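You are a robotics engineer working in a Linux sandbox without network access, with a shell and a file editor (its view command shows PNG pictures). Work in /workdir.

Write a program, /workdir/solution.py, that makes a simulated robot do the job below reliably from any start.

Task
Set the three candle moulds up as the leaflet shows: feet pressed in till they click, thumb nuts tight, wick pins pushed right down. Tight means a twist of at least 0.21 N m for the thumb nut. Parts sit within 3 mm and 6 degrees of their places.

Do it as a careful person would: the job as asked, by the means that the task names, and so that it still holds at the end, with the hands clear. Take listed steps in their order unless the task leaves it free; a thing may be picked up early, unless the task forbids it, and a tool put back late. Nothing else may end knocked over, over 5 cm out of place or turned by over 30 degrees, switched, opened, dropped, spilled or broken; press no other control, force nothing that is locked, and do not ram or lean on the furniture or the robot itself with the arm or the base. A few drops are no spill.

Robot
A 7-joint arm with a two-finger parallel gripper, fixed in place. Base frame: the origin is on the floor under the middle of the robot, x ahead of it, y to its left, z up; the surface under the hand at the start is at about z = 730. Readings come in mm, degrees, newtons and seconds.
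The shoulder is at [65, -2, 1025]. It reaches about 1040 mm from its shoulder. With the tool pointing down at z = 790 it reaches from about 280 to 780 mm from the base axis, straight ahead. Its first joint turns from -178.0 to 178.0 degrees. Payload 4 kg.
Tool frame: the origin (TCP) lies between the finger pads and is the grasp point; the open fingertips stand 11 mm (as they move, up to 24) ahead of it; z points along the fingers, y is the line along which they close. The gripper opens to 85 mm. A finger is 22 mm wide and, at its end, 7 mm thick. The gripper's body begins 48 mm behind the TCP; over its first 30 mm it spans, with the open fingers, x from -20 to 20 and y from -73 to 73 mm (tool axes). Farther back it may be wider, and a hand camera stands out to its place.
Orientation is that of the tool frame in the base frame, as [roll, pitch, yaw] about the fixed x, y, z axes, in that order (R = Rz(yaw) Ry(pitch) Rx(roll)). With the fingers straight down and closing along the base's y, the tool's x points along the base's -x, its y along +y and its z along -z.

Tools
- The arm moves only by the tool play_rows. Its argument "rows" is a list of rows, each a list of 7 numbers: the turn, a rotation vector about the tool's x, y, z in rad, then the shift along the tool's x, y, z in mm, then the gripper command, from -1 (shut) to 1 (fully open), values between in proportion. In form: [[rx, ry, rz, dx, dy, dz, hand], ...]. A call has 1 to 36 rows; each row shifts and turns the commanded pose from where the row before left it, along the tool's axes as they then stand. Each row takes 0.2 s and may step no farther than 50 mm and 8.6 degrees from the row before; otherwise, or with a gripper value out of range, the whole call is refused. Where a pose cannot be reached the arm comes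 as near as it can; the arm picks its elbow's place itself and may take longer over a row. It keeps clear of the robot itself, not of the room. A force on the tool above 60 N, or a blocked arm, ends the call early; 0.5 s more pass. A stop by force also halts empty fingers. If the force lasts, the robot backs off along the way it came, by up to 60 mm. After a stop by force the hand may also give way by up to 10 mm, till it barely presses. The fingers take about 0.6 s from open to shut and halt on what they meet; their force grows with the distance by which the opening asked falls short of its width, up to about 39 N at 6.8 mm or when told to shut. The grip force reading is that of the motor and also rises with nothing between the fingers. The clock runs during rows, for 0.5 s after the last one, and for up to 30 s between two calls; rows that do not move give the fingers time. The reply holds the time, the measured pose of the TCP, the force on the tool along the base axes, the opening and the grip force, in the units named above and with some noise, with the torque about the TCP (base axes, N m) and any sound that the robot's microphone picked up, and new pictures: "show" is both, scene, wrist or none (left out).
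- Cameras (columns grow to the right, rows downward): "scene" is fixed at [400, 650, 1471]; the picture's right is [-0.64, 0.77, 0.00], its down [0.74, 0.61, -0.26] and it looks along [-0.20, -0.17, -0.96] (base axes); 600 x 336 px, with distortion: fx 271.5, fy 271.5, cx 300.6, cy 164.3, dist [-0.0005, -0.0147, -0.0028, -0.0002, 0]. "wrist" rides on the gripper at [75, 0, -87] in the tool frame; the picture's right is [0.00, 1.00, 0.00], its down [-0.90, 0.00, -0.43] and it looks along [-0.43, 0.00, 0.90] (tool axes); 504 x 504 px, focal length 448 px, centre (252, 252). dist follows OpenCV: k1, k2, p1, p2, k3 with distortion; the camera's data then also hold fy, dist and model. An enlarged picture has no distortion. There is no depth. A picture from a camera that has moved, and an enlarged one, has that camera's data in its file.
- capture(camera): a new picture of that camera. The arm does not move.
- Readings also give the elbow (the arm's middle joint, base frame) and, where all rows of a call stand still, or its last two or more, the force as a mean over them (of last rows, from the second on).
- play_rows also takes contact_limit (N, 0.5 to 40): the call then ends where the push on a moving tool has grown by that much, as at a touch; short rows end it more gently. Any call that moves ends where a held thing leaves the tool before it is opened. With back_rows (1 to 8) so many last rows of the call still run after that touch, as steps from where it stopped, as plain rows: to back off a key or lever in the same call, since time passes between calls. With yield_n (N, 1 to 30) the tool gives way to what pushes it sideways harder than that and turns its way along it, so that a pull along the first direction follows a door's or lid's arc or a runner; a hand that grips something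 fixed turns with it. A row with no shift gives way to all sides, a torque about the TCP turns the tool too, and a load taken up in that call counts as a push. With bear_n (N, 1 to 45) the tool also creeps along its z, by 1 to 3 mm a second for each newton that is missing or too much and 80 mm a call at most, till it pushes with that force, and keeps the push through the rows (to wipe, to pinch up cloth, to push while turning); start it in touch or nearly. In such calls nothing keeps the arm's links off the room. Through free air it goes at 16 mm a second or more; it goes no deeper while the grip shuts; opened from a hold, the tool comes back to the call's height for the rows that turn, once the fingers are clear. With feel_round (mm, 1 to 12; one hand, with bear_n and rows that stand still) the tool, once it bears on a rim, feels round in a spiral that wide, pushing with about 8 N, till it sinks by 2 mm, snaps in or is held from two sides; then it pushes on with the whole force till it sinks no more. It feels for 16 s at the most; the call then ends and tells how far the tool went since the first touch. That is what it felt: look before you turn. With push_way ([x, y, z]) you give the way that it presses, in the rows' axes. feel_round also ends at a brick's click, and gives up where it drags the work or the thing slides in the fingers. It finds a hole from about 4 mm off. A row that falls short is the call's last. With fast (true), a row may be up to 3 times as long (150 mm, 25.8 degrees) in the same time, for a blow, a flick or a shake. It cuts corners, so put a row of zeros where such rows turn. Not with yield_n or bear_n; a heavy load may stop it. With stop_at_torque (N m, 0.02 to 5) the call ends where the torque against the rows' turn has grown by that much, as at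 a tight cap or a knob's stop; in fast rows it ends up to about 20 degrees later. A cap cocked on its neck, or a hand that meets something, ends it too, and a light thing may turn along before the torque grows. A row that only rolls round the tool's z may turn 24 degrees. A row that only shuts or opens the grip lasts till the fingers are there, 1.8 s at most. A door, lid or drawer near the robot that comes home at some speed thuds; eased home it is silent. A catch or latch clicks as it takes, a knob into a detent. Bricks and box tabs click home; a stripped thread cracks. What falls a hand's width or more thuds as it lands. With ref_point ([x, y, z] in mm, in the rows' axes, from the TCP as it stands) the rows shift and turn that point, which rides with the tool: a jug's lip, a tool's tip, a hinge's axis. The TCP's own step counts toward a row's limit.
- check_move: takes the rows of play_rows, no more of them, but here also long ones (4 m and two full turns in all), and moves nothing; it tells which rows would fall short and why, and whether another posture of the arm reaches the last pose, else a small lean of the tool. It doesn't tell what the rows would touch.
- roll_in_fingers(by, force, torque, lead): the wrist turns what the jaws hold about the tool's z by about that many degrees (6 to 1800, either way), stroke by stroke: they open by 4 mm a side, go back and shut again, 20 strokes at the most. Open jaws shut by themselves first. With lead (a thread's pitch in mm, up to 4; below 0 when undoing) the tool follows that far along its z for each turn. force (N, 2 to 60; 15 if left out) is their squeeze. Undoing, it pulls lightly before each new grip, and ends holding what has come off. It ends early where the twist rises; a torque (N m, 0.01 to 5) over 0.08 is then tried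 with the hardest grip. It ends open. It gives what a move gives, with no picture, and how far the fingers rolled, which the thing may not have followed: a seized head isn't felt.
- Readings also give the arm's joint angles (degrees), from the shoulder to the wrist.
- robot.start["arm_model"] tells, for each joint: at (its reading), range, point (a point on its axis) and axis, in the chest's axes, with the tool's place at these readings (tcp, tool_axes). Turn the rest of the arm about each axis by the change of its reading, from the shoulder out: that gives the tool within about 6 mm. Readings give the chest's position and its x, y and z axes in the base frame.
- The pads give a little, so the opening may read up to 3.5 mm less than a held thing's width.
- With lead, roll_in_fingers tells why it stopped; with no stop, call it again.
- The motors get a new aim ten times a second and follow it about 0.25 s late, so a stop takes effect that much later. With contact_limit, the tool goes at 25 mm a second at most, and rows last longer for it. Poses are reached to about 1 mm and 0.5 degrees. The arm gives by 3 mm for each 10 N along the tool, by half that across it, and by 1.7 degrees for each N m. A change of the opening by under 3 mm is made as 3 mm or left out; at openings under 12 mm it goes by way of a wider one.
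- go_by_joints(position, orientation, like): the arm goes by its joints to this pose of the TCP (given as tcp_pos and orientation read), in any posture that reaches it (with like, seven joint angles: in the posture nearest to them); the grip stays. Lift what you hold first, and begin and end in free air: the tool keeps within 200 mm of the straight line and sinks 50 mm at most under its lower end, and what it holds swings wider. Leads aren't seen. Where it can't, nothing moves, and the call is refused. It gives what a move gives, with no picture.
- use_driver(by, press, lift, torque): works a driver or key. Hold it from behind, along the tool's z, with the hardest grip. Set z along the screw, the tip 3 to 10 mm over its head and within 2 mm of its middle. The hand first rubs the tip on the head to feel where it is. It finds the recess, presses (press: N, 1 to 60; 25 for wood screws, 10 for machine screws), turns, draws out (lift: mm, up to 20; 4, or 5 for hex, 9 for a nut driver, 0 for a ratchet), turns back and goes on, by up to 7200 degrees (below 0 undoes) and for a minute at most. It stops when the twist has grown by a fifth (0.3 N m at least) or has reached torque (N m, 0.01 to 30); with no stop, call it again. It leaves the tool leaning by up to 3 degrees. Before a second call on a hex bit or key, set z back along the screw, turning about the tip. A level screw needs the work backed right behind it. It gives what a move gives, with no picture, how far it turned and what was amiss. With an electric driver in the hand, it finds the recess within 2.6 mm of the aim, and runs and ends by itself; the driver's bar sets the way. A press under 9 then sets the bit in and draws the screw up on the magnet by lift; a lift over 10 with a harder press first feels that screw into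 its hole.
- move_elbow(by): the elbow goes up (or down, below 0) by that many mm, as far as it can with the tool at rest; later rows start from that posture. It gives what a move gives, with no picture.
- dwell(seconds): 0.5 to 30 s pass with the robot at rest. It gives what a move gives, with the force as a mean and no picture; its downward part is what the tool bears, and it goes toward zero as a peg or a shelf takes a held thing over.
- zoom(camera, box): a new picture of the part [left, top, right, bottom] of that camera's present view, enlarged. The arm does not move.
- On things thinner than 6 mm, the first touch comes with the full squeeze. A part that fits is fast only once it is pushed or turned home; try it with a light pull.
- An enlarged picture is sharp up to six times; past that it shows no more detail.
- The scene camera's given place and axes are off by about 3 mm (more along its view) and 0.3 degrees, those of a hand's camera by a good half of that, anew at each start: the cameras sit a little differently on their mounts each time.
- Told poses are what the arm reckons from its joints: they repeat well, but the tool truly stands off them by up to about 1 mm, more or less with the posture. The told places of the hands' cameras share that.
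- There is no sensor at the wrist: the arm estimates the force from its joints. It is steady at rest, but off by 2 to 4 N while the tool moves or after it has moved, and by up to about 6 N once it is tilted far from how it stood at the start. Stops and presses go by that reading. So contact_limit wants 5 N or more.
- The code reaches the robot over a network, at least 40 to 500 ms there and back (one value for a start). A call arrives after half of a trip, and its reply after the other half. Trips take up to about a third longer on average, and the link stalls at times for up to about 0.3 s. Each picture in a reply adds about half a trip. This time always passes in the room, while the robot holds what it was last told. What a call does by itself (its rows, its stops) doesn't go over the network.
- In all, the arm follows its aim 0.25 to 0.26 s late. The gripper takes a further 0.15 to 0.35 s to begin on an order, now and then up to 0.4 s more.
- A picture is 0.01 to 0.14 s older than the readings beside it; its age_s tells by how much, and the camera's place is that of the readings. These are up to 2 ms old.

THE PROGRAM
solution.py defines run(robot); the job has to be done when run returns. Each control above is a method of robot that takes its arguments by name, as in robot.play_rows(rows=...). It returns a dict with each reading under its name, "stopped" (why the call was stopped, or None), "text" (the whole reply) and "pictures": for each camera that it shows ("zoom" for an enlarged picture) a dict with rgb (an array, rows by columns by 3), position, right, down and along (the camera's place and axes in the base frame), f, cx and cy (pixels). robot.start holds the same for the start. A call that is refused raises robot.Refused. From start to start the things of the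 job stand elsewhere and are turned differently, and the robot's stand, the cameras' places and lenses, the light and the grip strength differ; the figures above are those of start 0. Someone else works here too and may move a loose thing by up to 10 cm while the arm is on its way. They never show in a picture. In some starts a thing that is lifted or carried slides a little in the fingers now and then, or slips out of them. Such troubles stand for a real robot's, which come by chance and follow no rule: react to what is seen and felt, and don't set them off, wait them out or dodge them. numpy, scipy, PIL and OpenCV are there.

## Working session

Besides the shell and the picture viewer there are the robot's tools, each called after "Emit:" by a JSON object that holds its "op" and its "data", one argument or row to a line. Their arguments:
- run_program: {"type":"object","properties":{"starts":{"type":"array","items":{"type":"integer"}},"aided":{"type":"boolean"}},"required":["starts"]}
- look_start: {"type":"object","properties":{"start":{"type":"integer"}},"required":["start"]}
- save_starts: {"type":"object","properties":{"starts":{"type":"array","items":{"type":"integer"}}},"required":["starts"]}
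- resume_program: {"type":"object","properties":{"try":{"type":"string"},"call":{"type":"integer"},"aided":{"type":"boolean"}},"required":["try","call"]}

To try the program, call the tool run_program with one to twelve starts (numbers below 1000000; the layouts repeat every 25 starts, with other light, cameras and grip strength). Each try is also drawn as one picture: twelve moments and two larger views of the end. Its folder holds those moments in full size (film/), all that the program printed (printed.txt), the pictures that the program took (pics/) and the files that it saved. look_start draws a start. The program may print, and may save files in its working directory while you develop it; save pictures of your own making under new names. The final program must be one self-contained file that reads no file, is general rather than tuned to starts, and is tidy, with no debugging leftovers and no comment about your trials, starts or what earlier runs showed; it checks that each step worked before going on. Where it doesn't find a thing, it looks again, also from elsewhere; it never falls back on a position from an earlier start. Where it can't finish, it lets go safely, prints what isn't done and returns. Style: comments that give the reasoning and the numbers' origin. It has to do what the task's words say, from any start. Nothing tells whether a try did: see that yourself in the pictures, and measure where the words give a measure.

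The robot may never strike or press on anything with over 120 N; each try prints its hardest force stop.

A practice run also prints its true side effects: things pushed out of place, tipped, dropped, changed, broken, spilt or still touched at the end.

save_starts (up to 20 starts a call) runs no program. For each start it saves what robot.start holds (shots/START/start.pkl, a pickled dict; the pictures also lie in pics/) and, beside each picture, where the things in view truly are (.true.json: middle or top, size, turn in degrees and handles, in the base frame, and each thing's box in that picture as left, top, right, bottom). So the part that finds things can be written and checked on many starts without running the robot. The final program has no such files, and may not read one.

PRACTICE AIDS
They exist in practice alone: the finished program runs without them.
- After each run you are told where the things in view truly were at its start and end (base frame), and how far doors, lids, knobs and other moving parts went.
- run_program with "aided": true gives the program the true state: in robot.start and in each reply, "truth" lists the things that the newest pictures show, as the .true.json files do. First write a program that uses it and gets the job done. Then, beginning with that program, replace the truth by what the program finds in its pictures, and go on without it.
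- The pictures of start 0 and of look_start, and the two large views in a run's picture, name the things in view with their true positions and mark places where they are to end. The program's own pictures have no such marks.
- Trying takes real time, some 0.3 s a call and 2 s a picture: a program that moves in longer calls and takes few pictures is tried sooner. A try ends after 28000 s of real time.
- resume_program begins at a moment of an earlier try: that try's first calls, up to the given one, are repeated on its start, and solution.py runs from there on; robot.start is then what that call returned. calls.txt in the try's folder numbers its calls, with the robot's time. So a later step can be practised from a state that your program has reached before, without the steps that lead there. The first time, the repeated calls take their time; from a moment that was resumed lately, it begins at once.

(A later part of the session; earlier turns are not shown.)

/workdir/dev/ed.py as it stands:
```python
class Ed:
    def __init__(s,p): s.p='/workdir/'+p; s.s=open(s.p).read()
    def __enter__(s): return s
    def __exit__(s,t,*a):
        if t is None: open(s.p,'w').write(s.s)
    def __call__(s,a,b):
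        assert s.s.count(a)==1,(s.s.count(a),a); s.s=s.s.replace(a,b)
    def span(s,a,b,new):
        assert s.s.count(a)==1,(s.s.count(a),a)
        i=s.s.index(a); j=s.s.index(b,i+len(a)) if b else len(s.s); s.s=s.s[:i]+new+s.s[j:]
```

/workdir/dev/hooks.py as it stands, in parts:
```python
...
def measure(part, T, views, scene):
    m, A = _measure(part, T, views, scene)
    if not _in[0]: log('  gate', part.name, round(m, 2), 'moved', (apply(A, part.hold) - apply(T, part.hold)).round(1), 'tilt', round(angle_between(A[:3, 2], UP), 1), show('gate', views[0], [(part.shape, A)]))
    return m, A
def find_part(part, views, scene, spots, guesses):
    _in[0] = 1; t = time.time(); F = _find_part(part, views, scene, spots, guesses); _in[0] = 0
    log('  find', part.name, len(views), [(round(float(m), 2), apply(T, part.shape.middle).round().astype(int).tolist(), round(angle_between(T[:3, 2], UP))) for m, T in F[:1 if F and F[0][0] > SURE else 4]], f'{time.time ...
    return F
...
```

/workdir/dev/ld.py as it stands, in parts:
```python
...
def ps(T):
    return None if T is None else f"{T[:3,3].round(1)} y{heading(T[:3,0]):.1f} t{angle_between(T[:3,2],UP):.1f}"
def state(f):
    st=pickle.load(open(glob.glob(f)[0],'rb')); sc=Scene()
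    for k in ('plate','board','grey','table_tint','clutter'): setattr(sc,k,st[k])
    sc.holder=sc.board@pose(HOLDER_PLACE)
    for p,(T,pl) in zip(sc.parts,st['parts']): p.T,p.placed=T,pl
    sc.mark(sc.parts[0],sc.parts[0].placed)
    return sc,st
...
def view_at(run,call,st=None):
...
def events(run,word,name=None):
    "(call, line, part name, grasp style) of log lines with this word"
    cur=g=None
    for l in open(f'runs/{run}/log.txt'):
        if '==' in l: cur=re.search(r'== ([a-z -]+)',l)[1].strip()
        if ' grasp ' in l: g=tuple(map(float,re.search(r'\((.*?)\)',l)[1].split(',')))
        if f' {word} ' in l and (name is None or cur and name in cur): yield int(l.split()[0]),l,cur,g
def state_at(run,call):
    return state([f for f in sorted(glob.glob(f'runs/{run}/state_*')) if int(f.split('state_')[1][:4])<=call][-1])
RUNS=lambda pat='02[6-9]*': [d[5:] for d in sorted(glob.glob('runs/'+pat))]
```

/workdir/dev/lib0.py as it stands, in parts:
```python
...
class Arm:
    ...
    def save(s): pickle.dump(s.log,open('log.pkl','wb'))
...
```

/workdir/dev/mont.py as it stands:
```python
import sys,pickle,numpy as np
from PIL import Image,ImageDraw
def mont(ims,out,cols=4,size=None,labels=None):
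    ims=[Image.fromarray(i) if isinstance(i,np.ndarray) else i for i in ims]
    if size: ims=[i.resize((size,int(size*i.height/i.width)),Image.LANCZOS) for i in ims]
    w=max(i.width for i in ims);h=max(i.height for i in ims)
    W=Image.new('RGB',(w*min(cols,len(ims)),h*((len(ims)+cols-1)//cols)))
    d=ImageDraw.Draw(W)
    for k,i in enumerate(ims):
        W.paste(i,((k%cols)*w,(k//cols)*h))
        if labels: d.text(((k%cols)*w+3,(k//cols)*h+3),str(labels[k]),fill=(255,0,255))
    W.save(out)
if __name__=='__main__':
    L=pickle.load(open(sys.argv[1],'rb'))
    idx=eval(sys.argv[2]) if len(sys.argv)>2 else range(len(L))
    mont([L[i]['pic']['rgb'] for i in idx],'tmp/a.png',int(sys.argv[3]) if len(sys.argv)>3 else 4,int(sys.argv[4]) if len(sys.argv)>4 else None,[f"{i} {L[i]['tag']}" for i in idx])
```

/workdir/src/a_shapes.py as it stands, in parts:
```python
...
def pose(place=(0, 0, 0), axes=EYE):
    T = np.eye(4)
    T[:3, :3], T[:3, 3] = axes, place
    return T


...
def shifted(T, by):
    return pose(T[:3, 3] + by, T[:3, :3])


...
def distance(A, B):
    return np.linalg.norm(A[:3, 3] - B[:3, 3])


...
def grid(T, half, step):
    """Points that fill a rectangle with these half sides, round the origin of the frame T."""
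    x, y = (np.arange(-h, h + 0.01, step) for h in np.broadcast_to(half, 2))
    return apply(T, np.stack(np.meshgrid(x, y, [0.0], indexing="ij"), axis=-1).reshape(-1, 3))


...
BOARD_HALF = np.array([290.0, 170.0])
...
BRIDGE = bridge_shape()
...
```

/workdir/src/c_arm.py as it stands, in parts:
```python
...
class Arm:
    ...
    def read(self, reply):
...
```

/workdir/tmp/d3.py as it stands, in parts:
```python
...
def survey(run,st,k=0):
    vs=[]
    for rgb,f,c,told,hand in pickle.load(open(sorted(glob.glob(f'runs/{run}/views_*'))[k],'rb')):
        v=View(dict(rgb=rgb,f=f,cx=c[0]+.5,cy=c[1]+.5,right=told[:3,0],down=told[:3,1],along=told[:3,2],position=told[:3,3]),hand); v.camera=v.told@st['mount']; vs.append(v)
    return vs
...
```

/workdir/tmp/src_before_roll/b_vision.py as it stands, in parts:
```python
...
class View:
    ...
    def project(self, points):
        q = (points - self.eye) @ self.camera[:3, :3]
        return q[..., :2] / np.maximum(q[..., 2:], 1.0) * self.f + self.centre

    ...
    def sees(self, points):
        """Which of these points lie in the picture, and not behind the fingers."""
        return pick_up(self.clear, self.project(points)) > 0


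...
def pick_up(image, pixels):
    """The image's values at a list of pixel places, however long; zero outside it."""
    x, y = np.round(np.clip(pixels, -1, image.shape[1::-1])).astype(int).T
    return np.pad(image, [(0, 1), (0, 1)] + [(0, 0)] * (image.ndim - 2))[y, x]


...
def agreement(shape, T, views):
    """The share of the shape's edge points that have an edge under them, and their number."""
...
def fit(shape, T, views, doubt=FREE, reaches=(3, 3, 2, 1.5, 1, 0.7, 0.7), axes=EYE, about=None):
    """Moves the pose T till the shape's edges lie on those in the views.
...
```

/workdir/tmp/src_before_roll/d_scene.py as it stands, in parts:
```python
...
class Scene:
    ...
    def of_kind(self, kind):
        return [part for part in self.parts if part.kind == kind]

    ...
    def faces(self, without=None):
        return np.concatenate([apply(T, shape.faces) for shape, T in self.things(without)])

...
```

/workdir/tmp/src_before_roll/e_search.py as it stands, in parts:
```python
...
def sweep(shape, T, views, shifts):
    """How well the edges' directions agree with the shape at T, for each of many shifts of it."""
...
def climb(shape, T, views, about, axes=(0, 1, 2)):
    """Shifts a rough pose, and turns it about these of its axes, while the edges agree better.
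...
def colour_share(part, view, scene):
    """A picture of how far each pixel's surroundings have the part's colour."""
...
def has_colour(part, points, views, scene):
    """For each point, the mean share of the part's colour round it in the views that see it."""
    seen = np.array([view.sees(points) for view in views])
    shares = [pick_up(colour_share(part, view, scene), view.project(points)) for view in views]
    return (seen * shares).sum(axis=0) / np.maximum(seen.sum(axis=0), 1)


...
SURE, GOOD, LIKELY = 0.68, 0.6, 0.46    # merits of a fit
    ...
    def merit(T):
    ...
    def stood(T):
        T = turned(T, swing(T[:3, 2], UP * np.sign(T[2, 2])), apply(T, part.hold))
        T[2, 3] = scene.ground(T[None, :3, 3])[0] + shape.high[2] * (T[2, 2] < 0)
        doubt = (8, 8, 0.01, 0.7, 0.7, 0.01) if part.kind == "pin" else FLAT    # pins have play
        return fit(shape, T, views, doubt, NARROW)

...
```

```bash
cd /workdir && sed -n 300,564p src/f_job.py; cat tmp/d3.py; cat dev/ld.py; cat dev/faults.py
```

```text
        return bridge.like(bridge.T, scene.plate) @ inverse(bridge.place)

    def put_in(self, part):
        """Lowers the held part into its place, as far as it goes with a light push, and lets go."""
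        arm, scene = self.arm, self.scene
        spot = self.hover(scene.places(part), part.entry - part.rest + 32)
        place = inverse(scene.plate) @ shifted(spot, -part.rest * UP)
        # A pin that is held may jam at its foot's hole; let go there, it finds its own way in.
        enough = 25 if part.kind == "pin" else part.rest + 2
        for _ in range(4):
            for heights in ((24, 18, 13), (10, 7, 4.5, 2)):
                goal = self.sight() @ place @ inverse(self.in_hand)
                arm.glide(shifted(goal, part.entry * UP), heights)
                self.check()
            # The arm gives by 3 mm for each 10 N, so the moves aim well below the place.
            aim = self.lowest(goal) if part.kind == "foot" else -10
            for limit in (6, 14):
                arm.shift((goal[2, 3] + aim - arm.tool[2, 3]) * UP, step=2, contact_limit=limit)
                height = arm.tool[2, 3] - goal[2, 3]
                if not enough < height < part.entry - 1:
                    break
            if height <= enough and arm.width > part.width - 6:
                return self.let_go()
            arm.shift((part.entry + 30 - height) * UP, step=10)
            self.check()
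        raise Trouble(f"the {part.name} doesn't go in")

    def lowest(self, goal):
        """How far above goal the hand has to stop, to keep 3 mm from a seat's rim and the posts."""
        room, boxes = Room(self.scene, self.held), hand_boxes(self.arm.width)
        return next((height for height in np.arange(0, self.held.rest, 0.5)
                     if min(room.gaps(shifted(goal, height * UP), boxes)) >= 3), self.held.rest)

    def inspect(self, part):
        """Measures a part on the plate from where the hand is. Returns its height over its place."""
        scene = self.scene
        scene.mark(part, False)
        view = self.arm.look()
        view.cover = np.r_[view.hand, apply(part.T, part.shape.faces)]
        try:
            self.measure_plate([view])
        finally:
            scene.mark(part, part.fast)
        place = scene.plate @ part.place
        # It may have stayed where it was let go, or have dropped from there.
        guesses = [pose([*place[:2, 3], z], part.T[:3, :3])
                   for z in np.arange(max(part.T[2, 3], place[2, 3]), place[2, 3] - 1.5, -2.5)]
        share, T = refit(part.shape, guesses[0], self.behind_others([view], part), lambda: guesses[1:],
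                         1, (1, 1, 3, 2, 2, 0.01 if part.sides == ROUND else 8))
        if share < 0.45 or not scene.accept(part, T):
            raise Trouble(f"the {part.name} doesn't sit in its place")
        return T[2, 3] - place[2, 3]

    def press(self, part, opening, forces):
        """Presses on a part's top with the fingertips, harder each time, till it clicks.

        Returns how far above its place the part was felt to stand.
        """
        arm, scene = self.arm, self.scene
        above = part.T[2, 3] - (scene.plate @ part.place)[2, 3]
        arm.grip(opening)
        G = pose((part.shape.high[2] + fingertip(opening)) * UP, DOWN)
        spots = [shifted(part.T @ spin, -above * UP) for spin in part.turns]
        spot = Room(scene, part).best_spot(G, max(opening - PLAY, 0), spots, above + 10)[1]
        if spot is None:
            raise Trouble(f"there is no room to press the {part.name}")
        goal = spot @ G
        self.travel(shifted(goal, (above + 22) * UP))
        arm.glide(goal, above + np.array([14, 9, 5]))
        for force in forces:
            arm.shift((goal[2, 3] - 5 - force - arm.tool[2, 3]) * UP, step=2, contact_limit=force)
            if "snap" in arm.sounds:
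                break
        height = arm.tool[2, 3] - goal[2, 3]
        part.T = shifted(part.T, (max(height, 0) - above) * UP)
        arm.retreat(50)
        arm.grip(part.width + PLAY)
        return height

    def install(self, part):
        """One try at getting a part from where it lies into its place."""
        for _ in range(6):
            spots = self.take(part)
            if spots is None:
                break
            self.set_down(spots)
        else:
            raise Trouble(f"the {part.name} doesn't stand up")
        self.put_in(part)
        self.inspect(part)

    def seat(self, part):
        """Presses a foot in till it clicks, or a pin right down, or runs a nut down its thread."""
        arm, scene = self.arm, self.scene
        if part.kind == "foot":
            # It clicks at about 20 N. The fingertips stand on its top ring, 12 mm from its axis.
            for _ in range(3):
                if not part.fast and "snap" not in arm.sounds:
                    self.press(part, 24, (15, 25, 33))
                part.fast = part.fast or "snap" in arm.sounds
                arm.sounds.clear()
                self.inspect(part)
                if part.fast:
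                    return
            raise Trouble(f"the {part.name} doesn't click")
        if part.kind == "pin":
            # The pads give by about 1 mm. A pin that isn't felt at all is not in its hole.
            if not any(-2.5 < self.press(part, 0, (force,)) < 1 for force in (12, 25)):
                scene.mark(part, False)
                raise Trouble("the wick pin doesn't go right down")
            scene.mark(part, True)
        if part.kind == "nut":
            self.run_down(part)

    # The thumb nuts -----------------------------------------------------------------------------

    def over_nut(self, nut):
        """Brings the open hand upright over a nut on its post. Returns the gap under the nut."""
        arm = self.arm
        twist = heading(nut.T[:3, 3] - SHOULDER)
        goal = pose(nut.T[:3, 3] + (NUT_BITE + fingertip(nut.width) + 20) * UP, turn(2, twist) @ DOWN)
        arm.grip(nut.width + PLAY + 6)
        self.travel(goal)
        return self.inspect(nut)

    def turn_nut(self, nut, angle, torque):
        """Turns the nut under the hand on by this angle. Returns whether this twist came first."""
        arm = self.arm
        yaw = heading(arm.tool[:3, 0])
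        yaw += (heading(nut.T[:3, 0]) - yaw + 15) % 30 - 15     # facing two of its twelve sides
        bite = nut.gap + NUT_BITE + fingertip(nut.width)
        goal = pose(apply(self.scene.plate @ nut.place, bite * UP), turn(2, yaw) @ DOWN)
        arm.glide(goal, (14, 9, 4, 0))
        self.check()
        nut.fast = True
        angle, reached = arm.screw(angle, torque)
        down = angle / 360 * THREAD_LEAD
        nut.gap, nut.T = nut.gap - down, nut.T @ pose(-down * UP, turn(2, -angle))
        arm.grip(nut.width + PLAY + 6)
        arm.retreat(20)
        return reached

    def run_down(self, nut):
        """Runs a nut down with a light grip, till it all but touches the bridge.

        Counted turns give the gap to 0.1 mm. A picture is only good to 1 mm, but shows whether the
        nut has followed the fingers.
        """
        for _ in range(8):
            seen = self.over_nut(nut)
            if abs(seen - nut.gap) > 1.6:
                nut.gap = seen - 0.5    # better to stop too soon
            if nut.gap < 0.25:
                return
            angle = min((nut.gap - 0.1) / THREAD_LEAD * 360, 750)   # one call does no more
            if self.turn_nut(nut, angle, 0.08) and nut.gap < 1.6:
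                nut.gap = 0.0
                return
        raise Trouble("the thumb nut doesn't run down its thread")

    def tighten(self):
        """Tightens the nuts alternately, a twelfth of a turn at a time, till each was tight twice.

        They have to go down evenly. The bridge is a lever on the outer tubes: a nut that is ahead
        lifts the far end nine times as much, and then tips its tube and foot out of their seat.
        """
        nuts = self.scene.of_kind("nut")
        for _ in range(30):
            nut = min(nuts, key=lambda nut: (nut.firm, -nut.gap))
            if nut.firm == 2:
                return
            self.over_nut(nut)
            nut.firm += self.turn_nut(nut, 30, TIGHT)
        raise Trouble("a thumb nut doesn't get tight")

    # The whole ----------------------------------------------------------------------------------

    def recover(self, part, trouble):
        """Gets the hand free and empty after a mishap, and finds out where things are now."""
        arm, scene = self.arm, self.scene
        where = None if part.T is None else apply(part.T, part.hold)
        if self.held:
            arm.grip(0)
            if arm.width < part.width - 6:
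                self.held, where = None, arm.tool[:3, 3]
        if not self.held:
            arm.grip(max(arm.width, part.width + PLAY))
            if arm.tool[2, 3] < 950:
                arm.retreat(40)
        if isinstance(trouble, FellShort):
            arm.untangle()
        if isinstance(trouble, PlateMoved):
            self.find_plate([scene.plate[:3, 3]] * 2)
        if self.held and part.kind != "pin":    # a fresh grip may help; a pin is best just kept
            self.put_aside()
        elif not self.held and not part.placed:
            self.find_again(part, where)
            scene.accept(part, part.T)

    def attend_to(self, part, step):
        """Does a step, and tries again after mishaps. Returns whether it got done."""
        for _ in range(4):
            try:
                step()
                return True
            except (Trouble, self.arm.robot.Refused) as trouble:
                print(f"Trouble: {trouble}.")
                with suppress(Trouble, self.arm.robot.Refused):
                    self.recover(part, trouble)
        return False

    def finish(self, part):
        if self.held:
            self.put_in(part)
            self.inspect(part)
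        elif not part.placed:
            if part.T is None:
                self.find_again(part, None)
            self.install(part)
        self.seat(part)

    def work(self):
        """Goes through the leaflet's steps, each only once the one before is complete."""
        scene = self.scene
        try:
            self.take_stock()
        except Trouble as trouble:
            print(f"Trouble: {trouble}.")
            self.take_stock()
        for kind in ("foot", "tube", "bridge", "nut", "pin"):
            parts = scene.of_kind(kind)
            for part in 2 * parts:      # one that can't be got at may be free once the others are gone
                if not part.done and self.held in (None, part):
                    part.done = self.attend_to(part, partial(self.finish, part))
            if not all(part.done for part in parts):
                return
            if kind == "nut":
                self.tight = self.attend_to(parts[0], self.tighten)
                if not self.tight:
                    return

    def withdraw(self):
        """Sets down what the hand still holds, and raises it well above everything."""
        arm = self.arm
        if self.held:
            self.put_aside()
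        if self.held:
            arm.shift((TABLE_Z - arm.tool[2, 3]) * UP, step=5, contact_limit=5)
            self.let_go()
        arm.follow(steps_between(to_course(arm.tool, arm.roll), within_stretch(to_course(
            shifted(arm.tool, max(CLEAR_Z - arm.tool[2, 3], 0) * UP), arm.roll))))


def run(robot):
    job = Job(robot)
    try:
        job.work()
    except (Trouble, robot.Refused) as trouble:
        print(f"Trouble: {trouble}.")
    with suppress(robot.Refused):
        job.withdraw()
    names = Counter(part.name for part in job.scene.parts if not part.done)
    left = [f"{count} {name}{'s' * (count > 1)} to fit" for name, count in names.items()]
    left += [] if job.tight else ["the thumb nuts to tighten"]
    print(f"Not done. Still left: {', '.join(left)}." if left else "The moulds are set up.")
# first-survey detection against what each run ended up with. args: runs
exec(open('dev/ld.py').read())
def survey(run,st,k=0):
    vs=[]
    for rgb,f,c,told,hand in pickle.load(open(sorted(glob.glob(f'runs/{run}/views_*'))[k],'rb')):
        v=View(dict(rgb=rgb,f=f,cx=c[0]+.5,cy=c[1]+.5,right=told[:3,0],down=told[:3,1],along=told[:3,2],position=told[:3,3]),hand); v.camera=v.told@st['mount']; vs.append(v)
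    return vs
for run in sys.argv[1:]:
    sc,st=state(sorted(glob.glob(f'runs/{run}/state_*'))[0]); vs=survey(run,st); was=[p.T for p in sc.parts]; n0=len(sc.clutter)
    for p in sc.parts: p.T=None
    spots = grid(sc.board @ pose([0, 40, 0]), BOARD_HALF + [160, 95], 4); out=[]; t0=time.time()
    for p in sorted(sc.parts, key=lambda part: (part.tint is None, -part.sides)):
        for v in vs: v.cover=np.r_[v.hand,sc.faces(p)]
        F=find_part(p,vs,sc,spots,sc.haunts(p)); c=apply(F[0][1],p.shape.middle)
        d=min(np.linalg.norm(c-apply(W,p.shape.middle)) for W,q in zip(was,sc.parts) if q.name==p.name and W is not None)
        p.T=F[0][1] if F[0][0]>=SURE else None
        far=[m for m,T in F if np.linalg.norm(apply(T,p.shape.middle)-c)>25]
        out.append(f"{p.name[:2]}{p.kind[0]}{F[0][0]:.2f}{'' if d<4 else f'<<{d:.0f}'}{f'({far[0]:.2f})' if far else ''}")
    for p,W in zip(sc.parts,was): p.T=W
    print(run[4:],*out,f'{time.time()-t0:.0f}s',n0,len(find_clutter(vs,sc)),flush=True)
    if run=='029_start140':
        sc,st=state_at(run,188); p=sc.parts[4]; p.T=None
        for vs,spots in (([view_at(run,c,st) for c in (186,188)],grid(pose([452,99,0]),140,4)),(survey(run,st,1),spots)):
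            for v in vs: v.cover=np.r_[v.hand,sc.faces(p)]
            print([(round(m,2),apply(T,p.shape.middle).round()) for m,T in find_part(p,vs,sc,spots,[])[:6]])
import sys,pickle,glob,time;sys.path.insert(0,'/workdir/dev')
from mont import mont
src=''.join(open(f).read() for f in sorted(glob.glob('/workdir/src/*.py')))
exec(compile(src,'src','exec'))
np.set_printoptions(precision=2,suppress=True,linewidth=180)
def load(s,run='009'):
    L=pickle.load(open(f'/workdir/runs/{run}_start{s}/log.pkl','rb'));T={}
    for e in L:
        for t in e['truth'] or []: T[(t['name'],tuple(t['centre']))]=t
    return L,list(T.values())
def draw(v,items,k=1):
    im=cv2.resize(v.rgb,None,fx=k,fy=k,interpolation=cv2.INTER_CUBIC)
    for sh,T in items:
        for p in outline(sh,T,v)[1]:
            cv2.circle(im,tuple(np.round(((p+.5)*k-.5)*16).astype(int)),10,(255,0,255),-1,cv2.LINE_AA,4)
    return im
def mk(e):
    v=View(e['pic']); tool=v.told@inverse(CAMERA); v.hand=v.cover=apply(tool,box_faces(hand_boxes(e['w'])[:8])); return v
def base(s):
    L,T=load(s); t=[t for t in T if t['name']=='mould base plate'][0]
    P=pose([*t['centre'][:2],739],turn(2,t['yaw']))
    vs=[mk(e) for e in L if e['tag'] in('survey','cal')]
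    P=fit(PLATE,P,vs,doubt=(8,8,3,.01,.01,5)); m,P=calibrate(vs,P)
    sc=Scene(); sc.plate=P; vs=vs[:8]
    sc.board=fit(BOARD,P@pose([0,-30,-9]),vs,FLAT,WIDE); sc.holder=sc.board@pose([0,134,9])
    g=grid(sc.board@pose(9*UP),BOARD_HALF-10,10)
    sc.grey=np.median(np.concatenate([pick_up(v.tint,v.project(g))[v.sees(g)] for v in vs]),axis=0)
    g=grid(sc.board,BOARD_HALF+30,10); g=g[sc.ground(g,8)==730]
    sc.table_tint=np.median(np.concatenate([pick_up(v.tint,v.project(g))[v.sees(g)] for v in vs]),axis=0)
    return sc,vs,T
def tname(t): return t['name'].replace('mould ','').replace('wick bridge','bridge')
def crops(shape,T,vs,half=60,k=3,about=None):
    out=[]
    for v in vs:
        c=apply(T,shape.middle if about is None else about)
        if not v.sees(c[None])[0]: continue
        im=cv2.resize(v.rgb,None,fx=k,fy=k,interpolation=cv2.INTER_CUBIC)
        _,px,n=outline(shape,T,v); off=edge_offsets(v,px,n,2) if len(px) else []
        for p,o in zip(px,off): cv2.circle(im,tuple(np.round(((p+.5)*k-.5)*16).astype(int)),14,(0,255,0) if abs(o)<1 else (255,0,0),-1,cv2.LINE_AA,4)
        out.append(cv2.getRectSubPix(im,(2*half*k,2*half*k),tuple(map(float,v.project(c)*k))))
    return out
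import json
from PIL import Image
def pics(run,w=85):
    out=[]
    for f in sorted(glob.glob(f'/workdir/runs/{run}/pics/*_wrist.json'))[1:]:
        j=json.load(open(f)); j['rgb']=np.array(Image.open(f[:-5]+'.png').convert('RGB'))
        out.append(mk(dict(pic=j,w=w)))
    return out
def ps(T):
    return None if T is None else f"{T[:3,3].round(1)} y{heading(T[:3,0]):.1f} t{angle_between(T[:3,2],UP):.1f}"
def state(f):
    st=pickle.load(open(glob.glob(f)[0],'rb')); sc=Scene()
    for k in ('plate','board','grey','table_tint','clutter'): setattr(sc,k,st[k])
    sc.holder=sc.board@pose(HOLDER_PLACE)
    for p,(T,pl) in zip(sc.parts,st['parts']): p.T,p.placed=T,pl
    sc.mark(sc.parts[0],sc.parts[0].placed)
    return sc,st
import re
def view_at(run,call,st=None):
    "the wrist view taken at (or last before) this call; .tool is the tool's pose"
    caps=[int(l.split()[0]) for l in open(f'runs/{run}/calls.txt') if 'capture' in l]
    k=max(i for i,c in enumerate(caps) if c<=call); f=sorted(glob.glob(f'runs/{run}/pics/*_wrist.json'),key=lambda f:int(f.split('/')[-1].split('_')[0]))[1:][k]
    w=[float(re.findall(r'\] ([\d.]+) \[',l)[-1]) for l in open(f'runs/{run}/arm.txt') if int(l.split()[0])<=caps[k]][-1]
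    j=json.load(open(f)); j['rgb']=np.array(Image.open(f[:-5]+'.png').convert('RGB'))
    v=mk(dict(pic=j,w=w)); v.tool=v.told@inverse(CAMERA); v.w=w
    if st: v.camera=v.told@st['mount']
    return v
def events(run,word,name=None):
    "(call, line, part name, grasp style) of log lines with this word"
    cur=g=None
    for l in open(f'runs/{run}/log.txt'):
        if '==' in l: cur=re.search(r'== ([a-z -]+)',l)[1].strip()
        if ' grasp ' in l: g=tuple(map(float,re.search(r'\((.*?)\)',l)[1].split(',')))
        if f' {word} ' in l and (name is None or cur and name in cur): yield int(l.split()[0]),l,cur,g
def state_at(run,call):
    return state([f for f in sorted(glob.glob(f'runs/{run}/state_*')) if int(f.split('state_')[1][:4])<=call][-1])
RUNS=lambda pat='02[6-9]*': [d[5:] for d in sorted(glob.glob('runs/'+pat))]

# ---- dev: drops parts on purpose, to practise the recovery ----
_rng = [None]; _todo = {}
_take = Job.take
def _dropping(j, part):
    if _rng[0] is None:
        _rng[0] = g = np.random.default_rng(int(abs(j.arm.mount[0, 3]) * 1e6))
        for kind, p in DROPS.items():
            if g.random() < p: ps_ = j.scene.of_kind(kind); _todo[id(ps_[g.integers(len(ps_))])] = 1
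    spots = _take(j, part); g = _rng[0]; a = j.arm
    if _todo.pop(id(part), 0):
        a.shift(g.uniform(0, 110) * UP)
        if part.kind != 'pin':
            a.line(turned(a.tool, turn([*g.normal(size=2), 0], g.uniform(0, 35)), a.tool[:3, 3]))
        else:
            a.shift(np.r_[g.normal(size=2) * 2, 0])
        log('## DROP', part.name, ps(a.tool @ j.in_hand))
        a.grip(a.width + 12); a.grip(0); j.check()
    return spots
Job.take = _dropping
DROPS = dict(foot=1, tube=.6, bridge=.4, nut=1, pin=1)
```

```bash
cd /workdir && cat > tmp/b1.py <<'E'
exec(open('dev/ld.py').read())
exec(open('tmp/d3.py').read().split("exec(open('dev/ld.py').read())")[1].split('for run in')[0])
run='035_start140'
sc,st=state(sorted(glob.glob(f'runs/{run}/state_*'))[0]); vs=survey(run,st)
p=sc.of_kind('bridge')[0]; print(ps(p.T)); T0=p.T
for v in vs: v.cover=np.r_[v.hand,sc.faces(p)]
for x in range(-40,41,4):
    T=T0@pose([x,0,0]); print(x,np.round(agreement(BRIDGE,T,vs),2), np.round(sweep(BRIDGE,T,vs,np.zeros((1,3))),3), end=' ')
    m,A=measure(p,T,vs,sc); print(round(m,2),ps(A))
for q in sc.parts: print(q.name,ps(q.T))
p.T=None
spots = grid(sc.board @ pose([0, 40, 0]), BOARD_HALF + [160, 95], 4)
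for m,T in find_part(p,vs,sc,spots,[]): print(round(m,2),ps(T))
E
python tmp/b1.py; grep -n -i bridge runs/035_start140/log.txt | head -30
```

```text
[447.9 295.7 739. ] y90.0 t0.0
-40 [   0.5 1254. ] [0.33] 0.57 [448.  253.8 739. ] y90.0 t0.0
-36 [   0.5 1262. ] [0.35] 0.57 [448.  264.2 739. ] y90.0 t0.0
-32 [   0.51 1286.  ] [0.35] 0.6 [448.  268.1 739. ] y90.0 t0.0
-28 [   0.54 1300.  ] [0.36] 0.6 [448.  272.3 739. ] y90.0 t0.0
-24 [   0.53 1301.  ] [0.37] 0.6 [448.  272.3 739. ] y90.0 t0.0
-20 [   0.52 1308.  ] [0.36] 0.59 [448. 276. 739.] y90.0 t0.0
-16 [   0.52 1312.  ] [0.38] 0.59 [448.  280.5 739. ] y90.0 t0.0
-12 [   0.53 1316.  ] [0.38] 0.61 [448.  296.1 739. ] y90.0 t0.0
-8 [   0.53 1324.  ] [0.38] 0.62 [448.  296.3 739. ] y90.0 t0.0
-4 [   0.55 1330.  ] [0.4] 0.62 [448.  296.3 739. ] y90.0 t0.0
0 [   0.56 1332.  ] [0.41] 0.57 [448.  301.6 739. ] y90.0 t0.0
4 [   0.57 1317.  ] [0.41] 0.68 [448.  301.6 739. ] y90.0 t0.0
8 [   0.58 1317.  ] [0.42] 0.61 [448.  304.9 739. ] y90.0 t0.0
12 [   0.6 1304. ] [0.43] 0.64 [448.  309.3 739. ] y90.0 t0.0
16 [   0.6 1294. ] [0.44] 0.61 [448.  313.7 739. ] y90.0 t0.0
20 [   0.62 1269.  ] [0.46] 0.89 [448. 319. 739.] y90.0 t0.0
24 [   0.83 1256.  ] [0.53] 0.9 [448. 319. 739.] y90.0 t0.0
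28 [   0.62 1250.  ] [0.46] 0.9 [448. 319. 739.] y90.0 t0.0
32 [   0.63 1248.  ] [0.47] 0.67 [448.  327.5 739. ] y90.0 t0.0
36 [   0.61 1252.  ] [0.44] 0.65 [448.  327.5 739. ] y90.0 t0.0
40 [   0.59 1269.  ] [0.44] 0.65 [448.1 336.9 739. ] y90.0 t0.0
square foot [490.9 510.9 739. ] y57.6 t0.0
round foot [629.8 544.  739. ] y16.5 t0.0
six-sided foot [440.9 597.8 739. ] y1.5 t0.0
square tube [371.7 193.  739. ] y81.6 t0.0
round tube [445.8  82.3 739. ] y-4.5 t0.0
six-sided tube [556.7  98.4 739. ] y45.5 t0.0
bridge [447.9 295.7 739. ] y90.0 t0.0
thumb nut [354.9 268.1 739. ] y1.3 t0.0
thumb nut [383.8 462.  739. ] y-1.9 t0.0
wick pin [654.9 320.6 739. ] y-90.2 t0.8
wick pin [654.7 378.8 739. ] y-89.7 t0.8
wick pin [654.2 258.1 739. ] y-90.1 t0.7
0.66 [448.1 336.9 739. ] y90.0 t0.0
0.66 [448.1 336.9 739. ] y90.0 t0.0
0.66 [448.1 336.9 739. ] y90.0 t0.0
0.65 [448.1 336.9 739. ] y90.0 t0.0
0.65 [448.1 336.9 739. ] y90.0 t0.0
0.64 [448.  301.5 739. ] y90.0 t0.0
0.64 [448.  301.5 739. ] y90.0 t0.0
0.64 [448.  301.5 739. ] y90.0 t0.0
0.64 [448.  301.5 739. ] y90.0 t0.0
0.63 [448.  296.3 739. ] y90.0 t0.0
0.6 [448.  268.1 739. ] y90.0 t0.0
0.6 [448.  272.3 739. ] y90.0 t0.0
0.59 [448.  272.3 739. ] y90.0 t0.0
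0.59 [448.1 354.4 739. ] y90.0 t0.0
0.58 [448.  253.8 739. ] y90.0 t0.0
0.45 [435.3 344.  749.8] y90.1 t84.4
0.41 [435.4 292.5 749.5] y89.9 t84.7
0.41 [435.4 292.5 749.5] y89.9 t84.7
0.41 [443.3 337.1 743.1] y90.0 t46.4
0.38 [442.3 294.  749.8] y89.7 t45.9
0.38 [442.3 294.  749.8] y89.7 t45.9
0.38 [435.5 268.7 749.7] y89.9 t84.6
0.36 [442.  258.7 751.1] y89.7 t45.4
0.34 [454.2 347.8 743.4] y-90.0 t58.9
0.34 [435.3 348.4 749.9] y90.2 t84.4
12:  29     61   find bridge 8 [(0.66, [448, 337, 746], 0), (0.66, [448, 337, 746], 0), (0.66, [448, 337, 746], 0), (0.65, [448, 337, 746], 0)] 39s 
21:  53    154   find bridge 2 [(0.6, [448, 296, 746], 0), (0.6, [448, 296, 746], 0), (0.6, [448, 296, 746], 0), (0.45, [448, 293, 751], 53)] 2s ['[v11]', '[v12]']
89: 228    440 == bridge [447.9 295.7 739. ] y90.0 t0.0 real 394s
91: 231    446   gate bridge 0.65 moved [-0.1  0.1 -0. ] tilt 0.0 [v43]
```

```bash
cd /workdir && cat >> tmp/b1.py <<'E'
pts=np.array([[448,y,747.] for y in range(260,380,4)])
print(np.c_[pts[:,1],has_colour(p,pts,vs,sc)].T)
for v in vs:
    if v.sees(pts[15:16])[0]: print((pick_up(v.tint,v.project(pts))-sc.grey)[[5,10,12,13,14,15,16,17,20]].round(2).tolist())
ims=[]
for v in vs:
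    if v.sees(pts[15:16])[0]:
        c=v.project(pts[15]); ims.append(cv2.resize(cv2.getRectSubPix(v.rgb,(200,200),tuple(map(float,c))),None,fx=2,fy=2))
        s=(colour_share(p,v,sc)*255).astype(np.uint8); ims.append(cv2.resize(cv2.getRectSubPix(np.dstack([s]*3),(200,200),tuple(map(float,c))),None,fx=2,fy=2))
Image.fromarray(np.vstack([np.hstack(ims[0::2]),np.hstack(ims[1::2])])).save('tmp/a.png')
E
sed -i 's/^for x in range(-40,41,4):/for x in []:/; s/^for m,T in find_part.*$//' tmp/b1.py; python tmp/b1.py | tail -12
```

```text
bridge [447.9 295.7 739. ] y90.0 t0.0
thumb nut [354.9 268.1 739. ] y1.3 t0.0
thumb nut [383.8 462.  739. ] y-1.9 t0.0
wick pin [654.9 320.6 739. ] y-90.2 t0.8
wick pin [654.7 378.8 739. ] y-89.7 t0.8
wick pin [654.2 258.1 739. ] y-90.1 t0.7
[[260.   264.   268.   272.   276.   280.   284.   288.   292.   296.   300.   304.   308.   312.   316.   320.   324.   328.   332.   336.   340.   344.   348.   352.   356.
  360.   364.   368.   372.   376.  ]
 [  0.39   0.39   0.36   0.35   0.34   0.34   0.33   0.33   0.33   0.     0.     0.     0.     0.03   0.13   0.17   0.07   0.     0.     0.33   0.33   0.33   0.33   0.33   0.33
    0.33   0.33   0.33   0.33   0.33]]
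[[0.05000000074505806, -0.05000000074505806], [0.05000000074505806, -0.03999999910593033], [0.05000000074505806, -0.03999999910593033], [0.05000000074505806, -0.03999999910593033], [0.10999999940395355, -0.11999999731779099], [0.09000000357627869, -0.10000000149011612], [0.05000000074505806, -0.03999999910593033], [0.05000000074505806, -0.029999999329447746], [0.03999999910593033, -0.03999999910593033]]
[[0.05000000074505806, -0.05000000074505806], [0.03999999910593033, -0.05000000074505806], [0.05000000074505806, -0.05000000074505806], [0.05000000074505806, -0.03999999910593033], [0.05000000074505806, -0.03999999910593033], [0.18000000715255737, -0.17000000178813934], [0.07000000029802322, -0.05999999865889549], [0.05000000074505806, -0.03999999910593033], [0.05000000074505806, -0.03999999910593033]]
```

View /workdir/tmp/a.png

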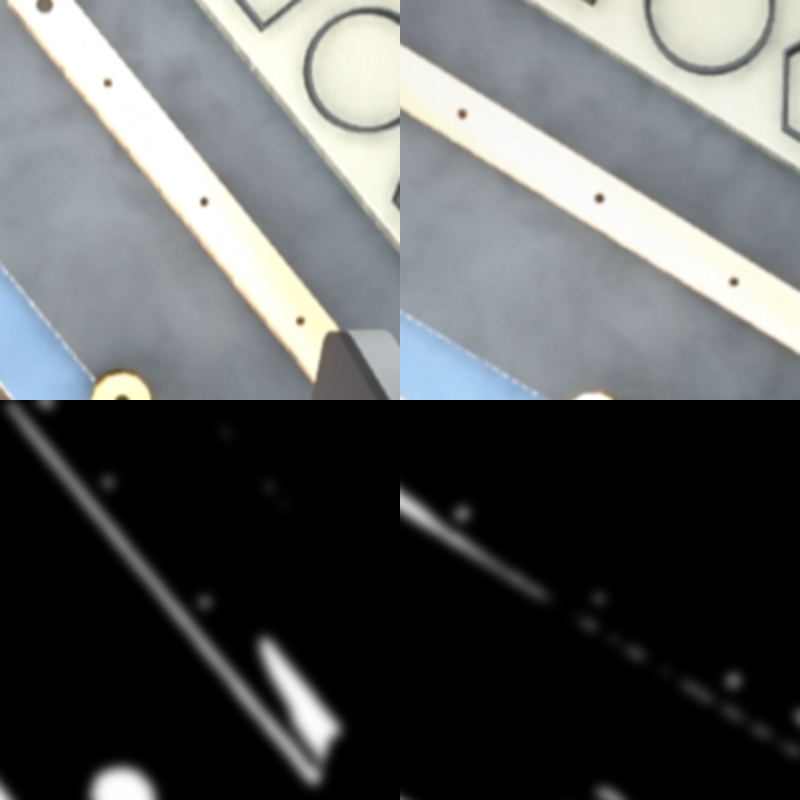

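```bash
cd /workdir && cat > tmp/e.py <<'E'
import sys; sys.path.insert(0,'dev')
from ed import Ed
with Ed('src/e_search.py') as r:
    r('''    mask = (along > 0.6 * np.linalg.norm(part.tint)) & (abs(across) < 0.55 * along)
''','''    mask = (along > 0.6 * np.linalg.norm(part.tint)) & (abs(across) < 0.55 * along)
    if np.linalg.norm(part.tint) < 0.5:     # bright light washes a pale part out to white
        mask |= view.smooth.max(axis=2) > 245
''')
    r('''WIDE, NARROW = (5''','''def slid(T, views):
    """The bridge's long edges fit anywhere along it. This finds where its holes and ends do too."""
    slides = np.outer(np.arange(-110, 110, 2), T[:3, 0])
    return shifted(T, slides[sweep(BRIDGE, T, views, slides).argmax()])


WIDE, NARROW = (5''')
    r('''    far = fit(shape, climb(shape, T, views, part.hold), views, reaches=NARROW)
''','''    far = climb(shape, T, views, part.hold)
    far = fit(shape, slid(far, views) if shape is BRIDGE else far, views, reaches=NARROW)
''')
with Ed('src/f_job.py') as r:
    r('''            return ([shifted(expected, axes @ slide) for slide in slides]
                    + ([] if thin else [climb(part.shape, expected, views, part.hold)]))
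''','''            yield from (shifted(expected, axes @ slide) for slide in slides)
            if not thin:
                yield climb(part.shape, expected, views, part.hold)
            if part.shape is BRIDGE:
                yield slid(expected, views)
''')
E
python tmp/e.py
cat > tmp/b2.py <<'E'
exec(open('dev/ld.py').read())
# bridge gate views: start from guesses slid along the bridge
for run in RUNS('035*')+RUNS('029*'):
    ev=list(events(run,'gate','bridge'))
    if not ev: continue
    call=ev[-1][0]
    sc,st=state_at(run,call); p=sc.of_kind('bridge')[0]; v=view_at(run,call,st); v.cover=np.r_[v.hand,sc.faces(p)]
    m0,T0=measure(p,p.T,[v],sc); out=[]
    for x in (-90,-75,-50,-20,-8,8,20,50,75,90):
        m,T=measure(p,T0@pose([x,0,0]),[v],sc); out.append(f'{m:.2f}/{distance(T,T0):.0f}')
    print(run,f'{m0:.2f} {distance(T0,p.T):.1f}',*out,flush=True)
E
python tmp/b2.py
```

```text
035_start129 0.89 0.3 0.00/90 0.89/0 0.89/0 0.71/32 0.89/0 0.89/0 0.89/0 0.71/43 0.76/75 0.00/90
035_start140 0.89 23.3 0.91/0 0.89/0 0.89/0 0.89/0 0.91/0 0.91/0 0.91/0 0.89/0 0.00/75 0.00/90
035_start150 0.86 0.1 0.86/0 0.85/0 0.88/0 0.86/0 0.78/30 0.80/33 0.86/0 0.79/33 0.75/75 0.00/90
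035_start151 0.86 0.2 0.00/90 0.88/0 0.88/0 0.88/0 0.88/0 0.88/0 0.80/19 0.86/0 0.75/75 0.00/90
035_start153 0.85 0.5 0.85/0 0.87/0 0.87/0 0.87/0 0.85/0 0.86/0 0.78/21 0.69/22 0.74/75 0.00/90
035_start155 0.85 0.2 0.85/0 0.85/0 0.85/0 0.71/20 0.66/8 0.69/9 0.88/0 0.66/48 0.72/75 0.00/90
035_start156 0.88 0.4 0.90/0 0.89/0 0.89/0 0.71/19 0.89/0 0.89/0 0.89/0 0.70/24 0.74/75 0.00/90
035_start158 0.87 0.9 0.88/0 0.88/0 0.88/0 0.88/0 0.78/23 0.88/0 0.88/0 0.78/23 0.75/75 0.00/90
035_start159 0.89 0.2 0.00/90 0.89/0 0.89/0 0.89/0 0.89/0 0.89/0 0.89/0 0.89/0 0.74/75 0.00/90
035_start164 0.89 0.1 0.89/0 0.89/0 0.89/0 0.89/0 0.70/21 0.89/0 0.72/18 0.70/21 0.77/75 0.00/90
035_start170 0.87 0.2 0.00/90 0.89/0 0.89/0 0.89/0 0.89/0 0.89/0 0.72/18 0.68/51 0.75/75 0.00/90
029_start110 0.87 0.2 0.00/90 0.88/0 0.87/0 0.88/0 0.68/31 0.68/19 0.77/18 0.87/0 0.75/75 0.87/0
029_start116 0.86 0.6 0.00/90 0.88/0 0.86/0 0.88/0 0.86/0 0.77/20 0.77/20 0.86/0 0.76/75 0.00/90
029_start117 0.88 0.2 0.00/90 0.77/75 0.67/51 0.77/19 0.78/13 0.78/9 0.73/18 0.89/0 0.89/0 0.00/90
029_start119 0.89 0.2 0.00/90 0.89/0 0.89/0 0.89/0 0.89/0 0.89/0 0.71/20 0.79/31 0.75/75 0.00/90
029_start121 0.86 0.4 0.85/0 0.85/0 0.87/0 0.85/0 0.85/0 0.79/33 0.88/0 0.62/50 0.72/75 0.00/90
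029_start123 0.88 0.1 0.89/0 0.88/0 0.89/0 0.89/0 0.78/24 0.88/0 0.72/23 0.78/24 0.75/75 0.00/90
029_start124 0.85 0.2 0.00/90 0.84/0 0.85/0 0.69/20 0.85/0 0.66/8 0.75/19 0.85/0 0.76/75 0.00/90
029_start129 0.88 0.1 0.00/90 0.88/0 0.88/0 0.88/0 0.88/0 0.88/0 0.88/0 0.71/25 0.76/75 0.00/90
029_start132 0.89 0.4 0.89/0 0.89/0 0.89/0 0.89/0 0.78/20 0.89/0 0.73/22 0.65/47 0.75/75 0.00/90
029_start136 0.89 0.4 0.89/0 0.89/0 0.89/0 0.78/21 0.89/0 0.70/22 0.89/0 0.69/31 0.74/75 0.00/90
029_start137 0.87 0.2 0.00/90 0.87/0 0.88/0 0.87/0 0.72/19 0.88/0 0.88/0 0.78/31 0.87/0 0.00/90
```

```bash
cd /workdir && cat > tmp/e.py <<'E'
import sys; sys.path.insert(0,'dev')
from ed import Ed
with Ed('src/e_search.py') as r:
    r('def sweep(shape, T, views, shifts):','def sweep(shape, T, views, shifts, most=80):')
    r('min(80, len(i))','min(most, len(i))')
    r('total / 80 / (count','total / most / (count')
    r('sweep(BRIDGE, T, views, slides).argmax()','sweep(BRIDGE, T, views, slides, 600).argmax()')
E
python tmp/e.py; python tmp/b2.py
```

```text
035_start129 0.89 0.3 0.00/90 0.89/0 0.89/0 0.71/32 0.89/0 0.89/0 0.89/0 0.78/19 0.76/75 0.00/90
035_start140 0.89 23.3 0.91/0 0.89/0 0.89/0 0.89/0 0.91/0 0.91/0 0.91/0 0.89/0 0.00/75 0.00/90
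035_start150 0.86 0.1 0.86/0 0.85/0 0.88/0 0.86/0 0.69/24 0.78/24 0.86/0 0.69/19 0.75/75 0.00/90
035_start151 0.86 0.2 0.00/90 0.88/0 0.88/0 0.72/21 0.88/0 0.80/19 0.70/19 0.86/0 0.75/75 0.00/90
035_start153 0.85 0.5 0.85/0 0.87/0 0.87/0 0.87/0 0.69/22 0.86/0 0.71/31 0.77/20 0.74/75 0.00/90
035_start155 0.85 0.2 0.85/0 0.85/0 0.85/0 0.85/0 0.77/33 0.69/9 0.88/0 0.69/23 0.72/75 0.00/90
035_start156 0.88 0.4 0.90/0 0.89/0 0.89/0 0.89/0 0.70/24 0.71/29 0.71/29 0.76/29 0.74/75 0.00/90
035_start158 0.87 0.9 0.88/0 0.88/0 0.88/0 0.88/0 0.78/30 0.88/0 0.88/0 0.76/23 0.75/75 0.00/90
035_start159 0.89 0.2 0.00/90 0.89/0 0.89/0 0.78/18 0.89/0 0.89/0 0.70/17 0.89/0 0.74/75 0.00/90
035_start164 0.89 0.1 0.89/0 0.89/0 0.89/0 0.89/0 0.80/29 0.89/0 0.72/18 0.80/30 0.77/75 0.00/90
035_start170 0.87 0.2 0.00/90 0.89/0 0.89/0 0.89/0 0.78/13 0.89/0 0.72/18 0.70/31 0.75/75 0.00/90
029_start110 0.87 0.2 0.00/90 0.88/0 0.87/0 0.88/0 0.77/19 0.68/19 0.77/18 0.87/0 0.75/75 0.87/0
029_start116 0.86 0.6 0.00/90 0.88/0 0.86/0 0.88/0 0.86/0 0.63/7 0.70/29 0.86/0 0.76/75 0.00/90
029_start117 0.88 0.2 0.00/90 0.88/0 0.71/33 0.77/19 0.89/0 0.81/9 0.88/0 0.89/0 0.89/0 0.00/90
029_start119 0.89 0.2 0.00/90 0.89/0 0.89/0 0.89/0 0.89/0 0.89/0 0.71/20 0.76/9 0.75/75 0.00/90
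029_start121 0.86 0.4 0.85/0 0.85/0 0.87/0 0.85/0 0.85/0 0.79/33 0.88/0 0.62/50 0.72/75 0.00/90
029_start123 0.88 0.1 0.89/0 0.88/0 0.89/0 0.89/0 0.73/29 0.88/0 0.89/0 0.78/28 0.75/75 0.00/90
029_start124 0.85 0.2 0.00/90 0.85/0 0.85/0 0.69/20 0.85/0 0.66/8 0.75/19 0.85/0 0.76/75 0.00/90
029_start129 0.88 0.1 0.00/90 0.88/0 0.88/0 0.88/0 0.88/0 0.65/9 0.78/34 0.82/37 0.76/75 0.00/90
029_start132 0.89 0.4 0.89/0 0.89/0 0.89/0 0.89/0 0.89/0 0.89/0 0.89/0 0.71/27 0.75/75 0.00/90
029_start136 0.89 0.4 0.89/0 0.89/0 0.89/0 0.89/0 0.89/0 0.69/31 0.89/0 0.69/31 0.74/75 0.00/90
029_start137 0.87 0.2 0.00/90 0.87/0 0.88/0 0.70/19 0.88/0 0.69/9 0.88/0 0.78/31 0.87/0 0.00/90
```

```bash
cd /workdir && cat > tmp/e.py <<'E'
import sys; sys.path.insert(0,'dev')
from ed import Ed
with Ed('src/e_search.py') as r:
    r('def sweep(shape, T, views, shifts, most=80):','def sweep(shape, T, views, shifts):')
    r('min(most, len(i))','min(80, len(i))')
    r('total / most / (count','total / 80 / (count')
    r('''    slides = np.outer(np.arange(-110, 110, 2), T[:3, 0])
    return shifted(T, slides[sweep(BRIDGE, T, views, slides, 600).argmax()])
''','''    return max((T @ pose([x, 0, 0]) for x in np.arange(-105, 106, 1.5)),
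               key=lambda A: agreement(BRIDGE, A, views)[0])
''')
    r('''    far = climb(shape, T, views, part.hold)
    far = fit(shape, slid(far, views) if shape is BRIDGE else far, views, reaches=NARROW)
''','''    far = fit(shape, climb(shape, T, views, part.hold), views, reaches=NARROW)
''')
    r('''    share, T = max([(merit(A), A) for A in level], key=first, default=(-1, None))
''','''    share, T = max([(merit(A), A) for A in level], key=first, default=(-1, None))
    if part.kind == "bridge" and LIKELY < share < 0.82:     # its long edges alone score up to 0.8
        along = stood(slid(T, views))
        share, T = max((share, T), (merit(along), along), key=first)
''')
E
python tmp/e.py; time python tmp/b2.py
```

```text
035_start129 0.89 0.3 0.00/90 0.89/0 0.89/0 0.89/0 0.89/0 0.89/0 0.89/0 0.89/0 0.89/0 0.00/90
035_start140 0.89 23.3 0.89/0 0.89/0 0.89/0 0.89/0 0.91/0 0.91/0 0.89/0 0.89/0 0.00/75 0.00/90
035_start150 0.86 0.1 0.85/0 0.85/0 0.85/0 0.85/0 0.85/0 0.85/0 0.85/0 0.85/0 0.85/0 0.00/90
035_start151 0.86 0.2 0.00/90 0.86/0 0.86/0 0.86/0 0.86/0 0.86/0 0.86/0 0.86/0 0.86/0 0.00/90
035_start153 0.85 0.5 0.85/0 0.85/0 0.85/0 0.85/0 0.85/0 0.85/0 0.85/0 0.85/0 0.85/0 0.00/90
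035_start155 0.85 0.2 0.85/0 0.85/0 0.85/0 0.85/0 0.85/0 0.85/0 0.85/0 0.85/0 0.85/0 0.00/90
035_start156 0.88 0.4 0.88/0 0.88/0 0.88/0 0.88/0 0.88/0 0.88/0 0.88/0 0.88/0 0.88/0 0.00/90
035_start158 0.87 0.9 0.85/0 0.85/0 0.85/0 0.85/0 0.85/0 0.85/0 0.85/0 0.85/0 0.85/0 0.00/90
035_start159 0.89 0.2 0.00/90 0.89/0 0.89/0 0.89/0 0.89/0 0.89/0 0.89/0 0.89/0 0.89/0 0.00/90
035_start164 0.89 0.1 0.89/0 0.89/0 0.89/0 0.89/0 0.89/0 0.89/0 0.89/0 0.89/0 0.89/0 0.00/90
035_start170 0.87 0.2 0.00/90 0.87/0 0.87/0 0.87/0 0.87/0 0.87/0 0.87/0 0.87/0 0.87/0 0.00/90
029_start110 0.87 0.2 0.00/90 0.87/0 0.87/0 0.87/0 0.87/0 0.87/0 0.87/0 0.87/0 0.87/0 0.87/0
029_start116 0.86 0.6 0.00/90 0.86/0 0.86/0 0.86/0 0.86/0 0.86/0 0.86/0 0.86/0 0.86/0 0.00/90
029_start117 0.88 0.2 0.00/90 0.88/0 0.88/0 0.77/19 0.88/0 0.88/0 0.88/0 0.88/0 0.88/0 0.00/90
029_start119 0.89 0.2 0.00/90 0.89/0 0.89/0 0.89/0 0.89/0 0.89/0 0.89/0 0.89/0 0.89/0 0.00/90
029_start121 0.86 0.4 0.85/0 0.85/0 0.85/0 0.85/0 0.85/0 0.85/0 0.85/0 0.85/0 0.85/0 0.00/90
029_start123 0.88 0.1 0.88/0 0.88/0 0.88/0 0.88/0 0.88/0 0.88/0 0.88/0 0.88/0 0.88/0 0.00/90
029_start124 0.85 0.2 0.00/90 0.84/0 0.84/0 0.84/0 0.84/0 0.84/0 0.84/0 0.84/0 0.84/0 0.00/90
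029_start129 0.88 0.1 0.00/90 0.88/0 0.88/0 0.88/0 0.88/0 0.88/0 0.88/0 0.88/0 0.88/0 0.00/90
029_start132 0.89 0.4 0.89/0 0.89/0 0.89/0 0.89/0 0.89/0 0.89/0 0.89/0 0.89/0 0.89/0 0.00/90
029_start136 0.89 0.4 0.89/0 0.89/0 0.89/0 0.89/0 0.89/0 0.89/0 0.89/0 0.89/0 0.89/0 0.00/90
029_start137 0.87 0.2 0.00/90 0.87/0 0.87/0 0.87/0 0.87/0 0.87/0 0.87/0 0.87/0 0.87/0 0.00/90
real	1m13.993s
user	2m11.180s
sys	0m0.435s
```

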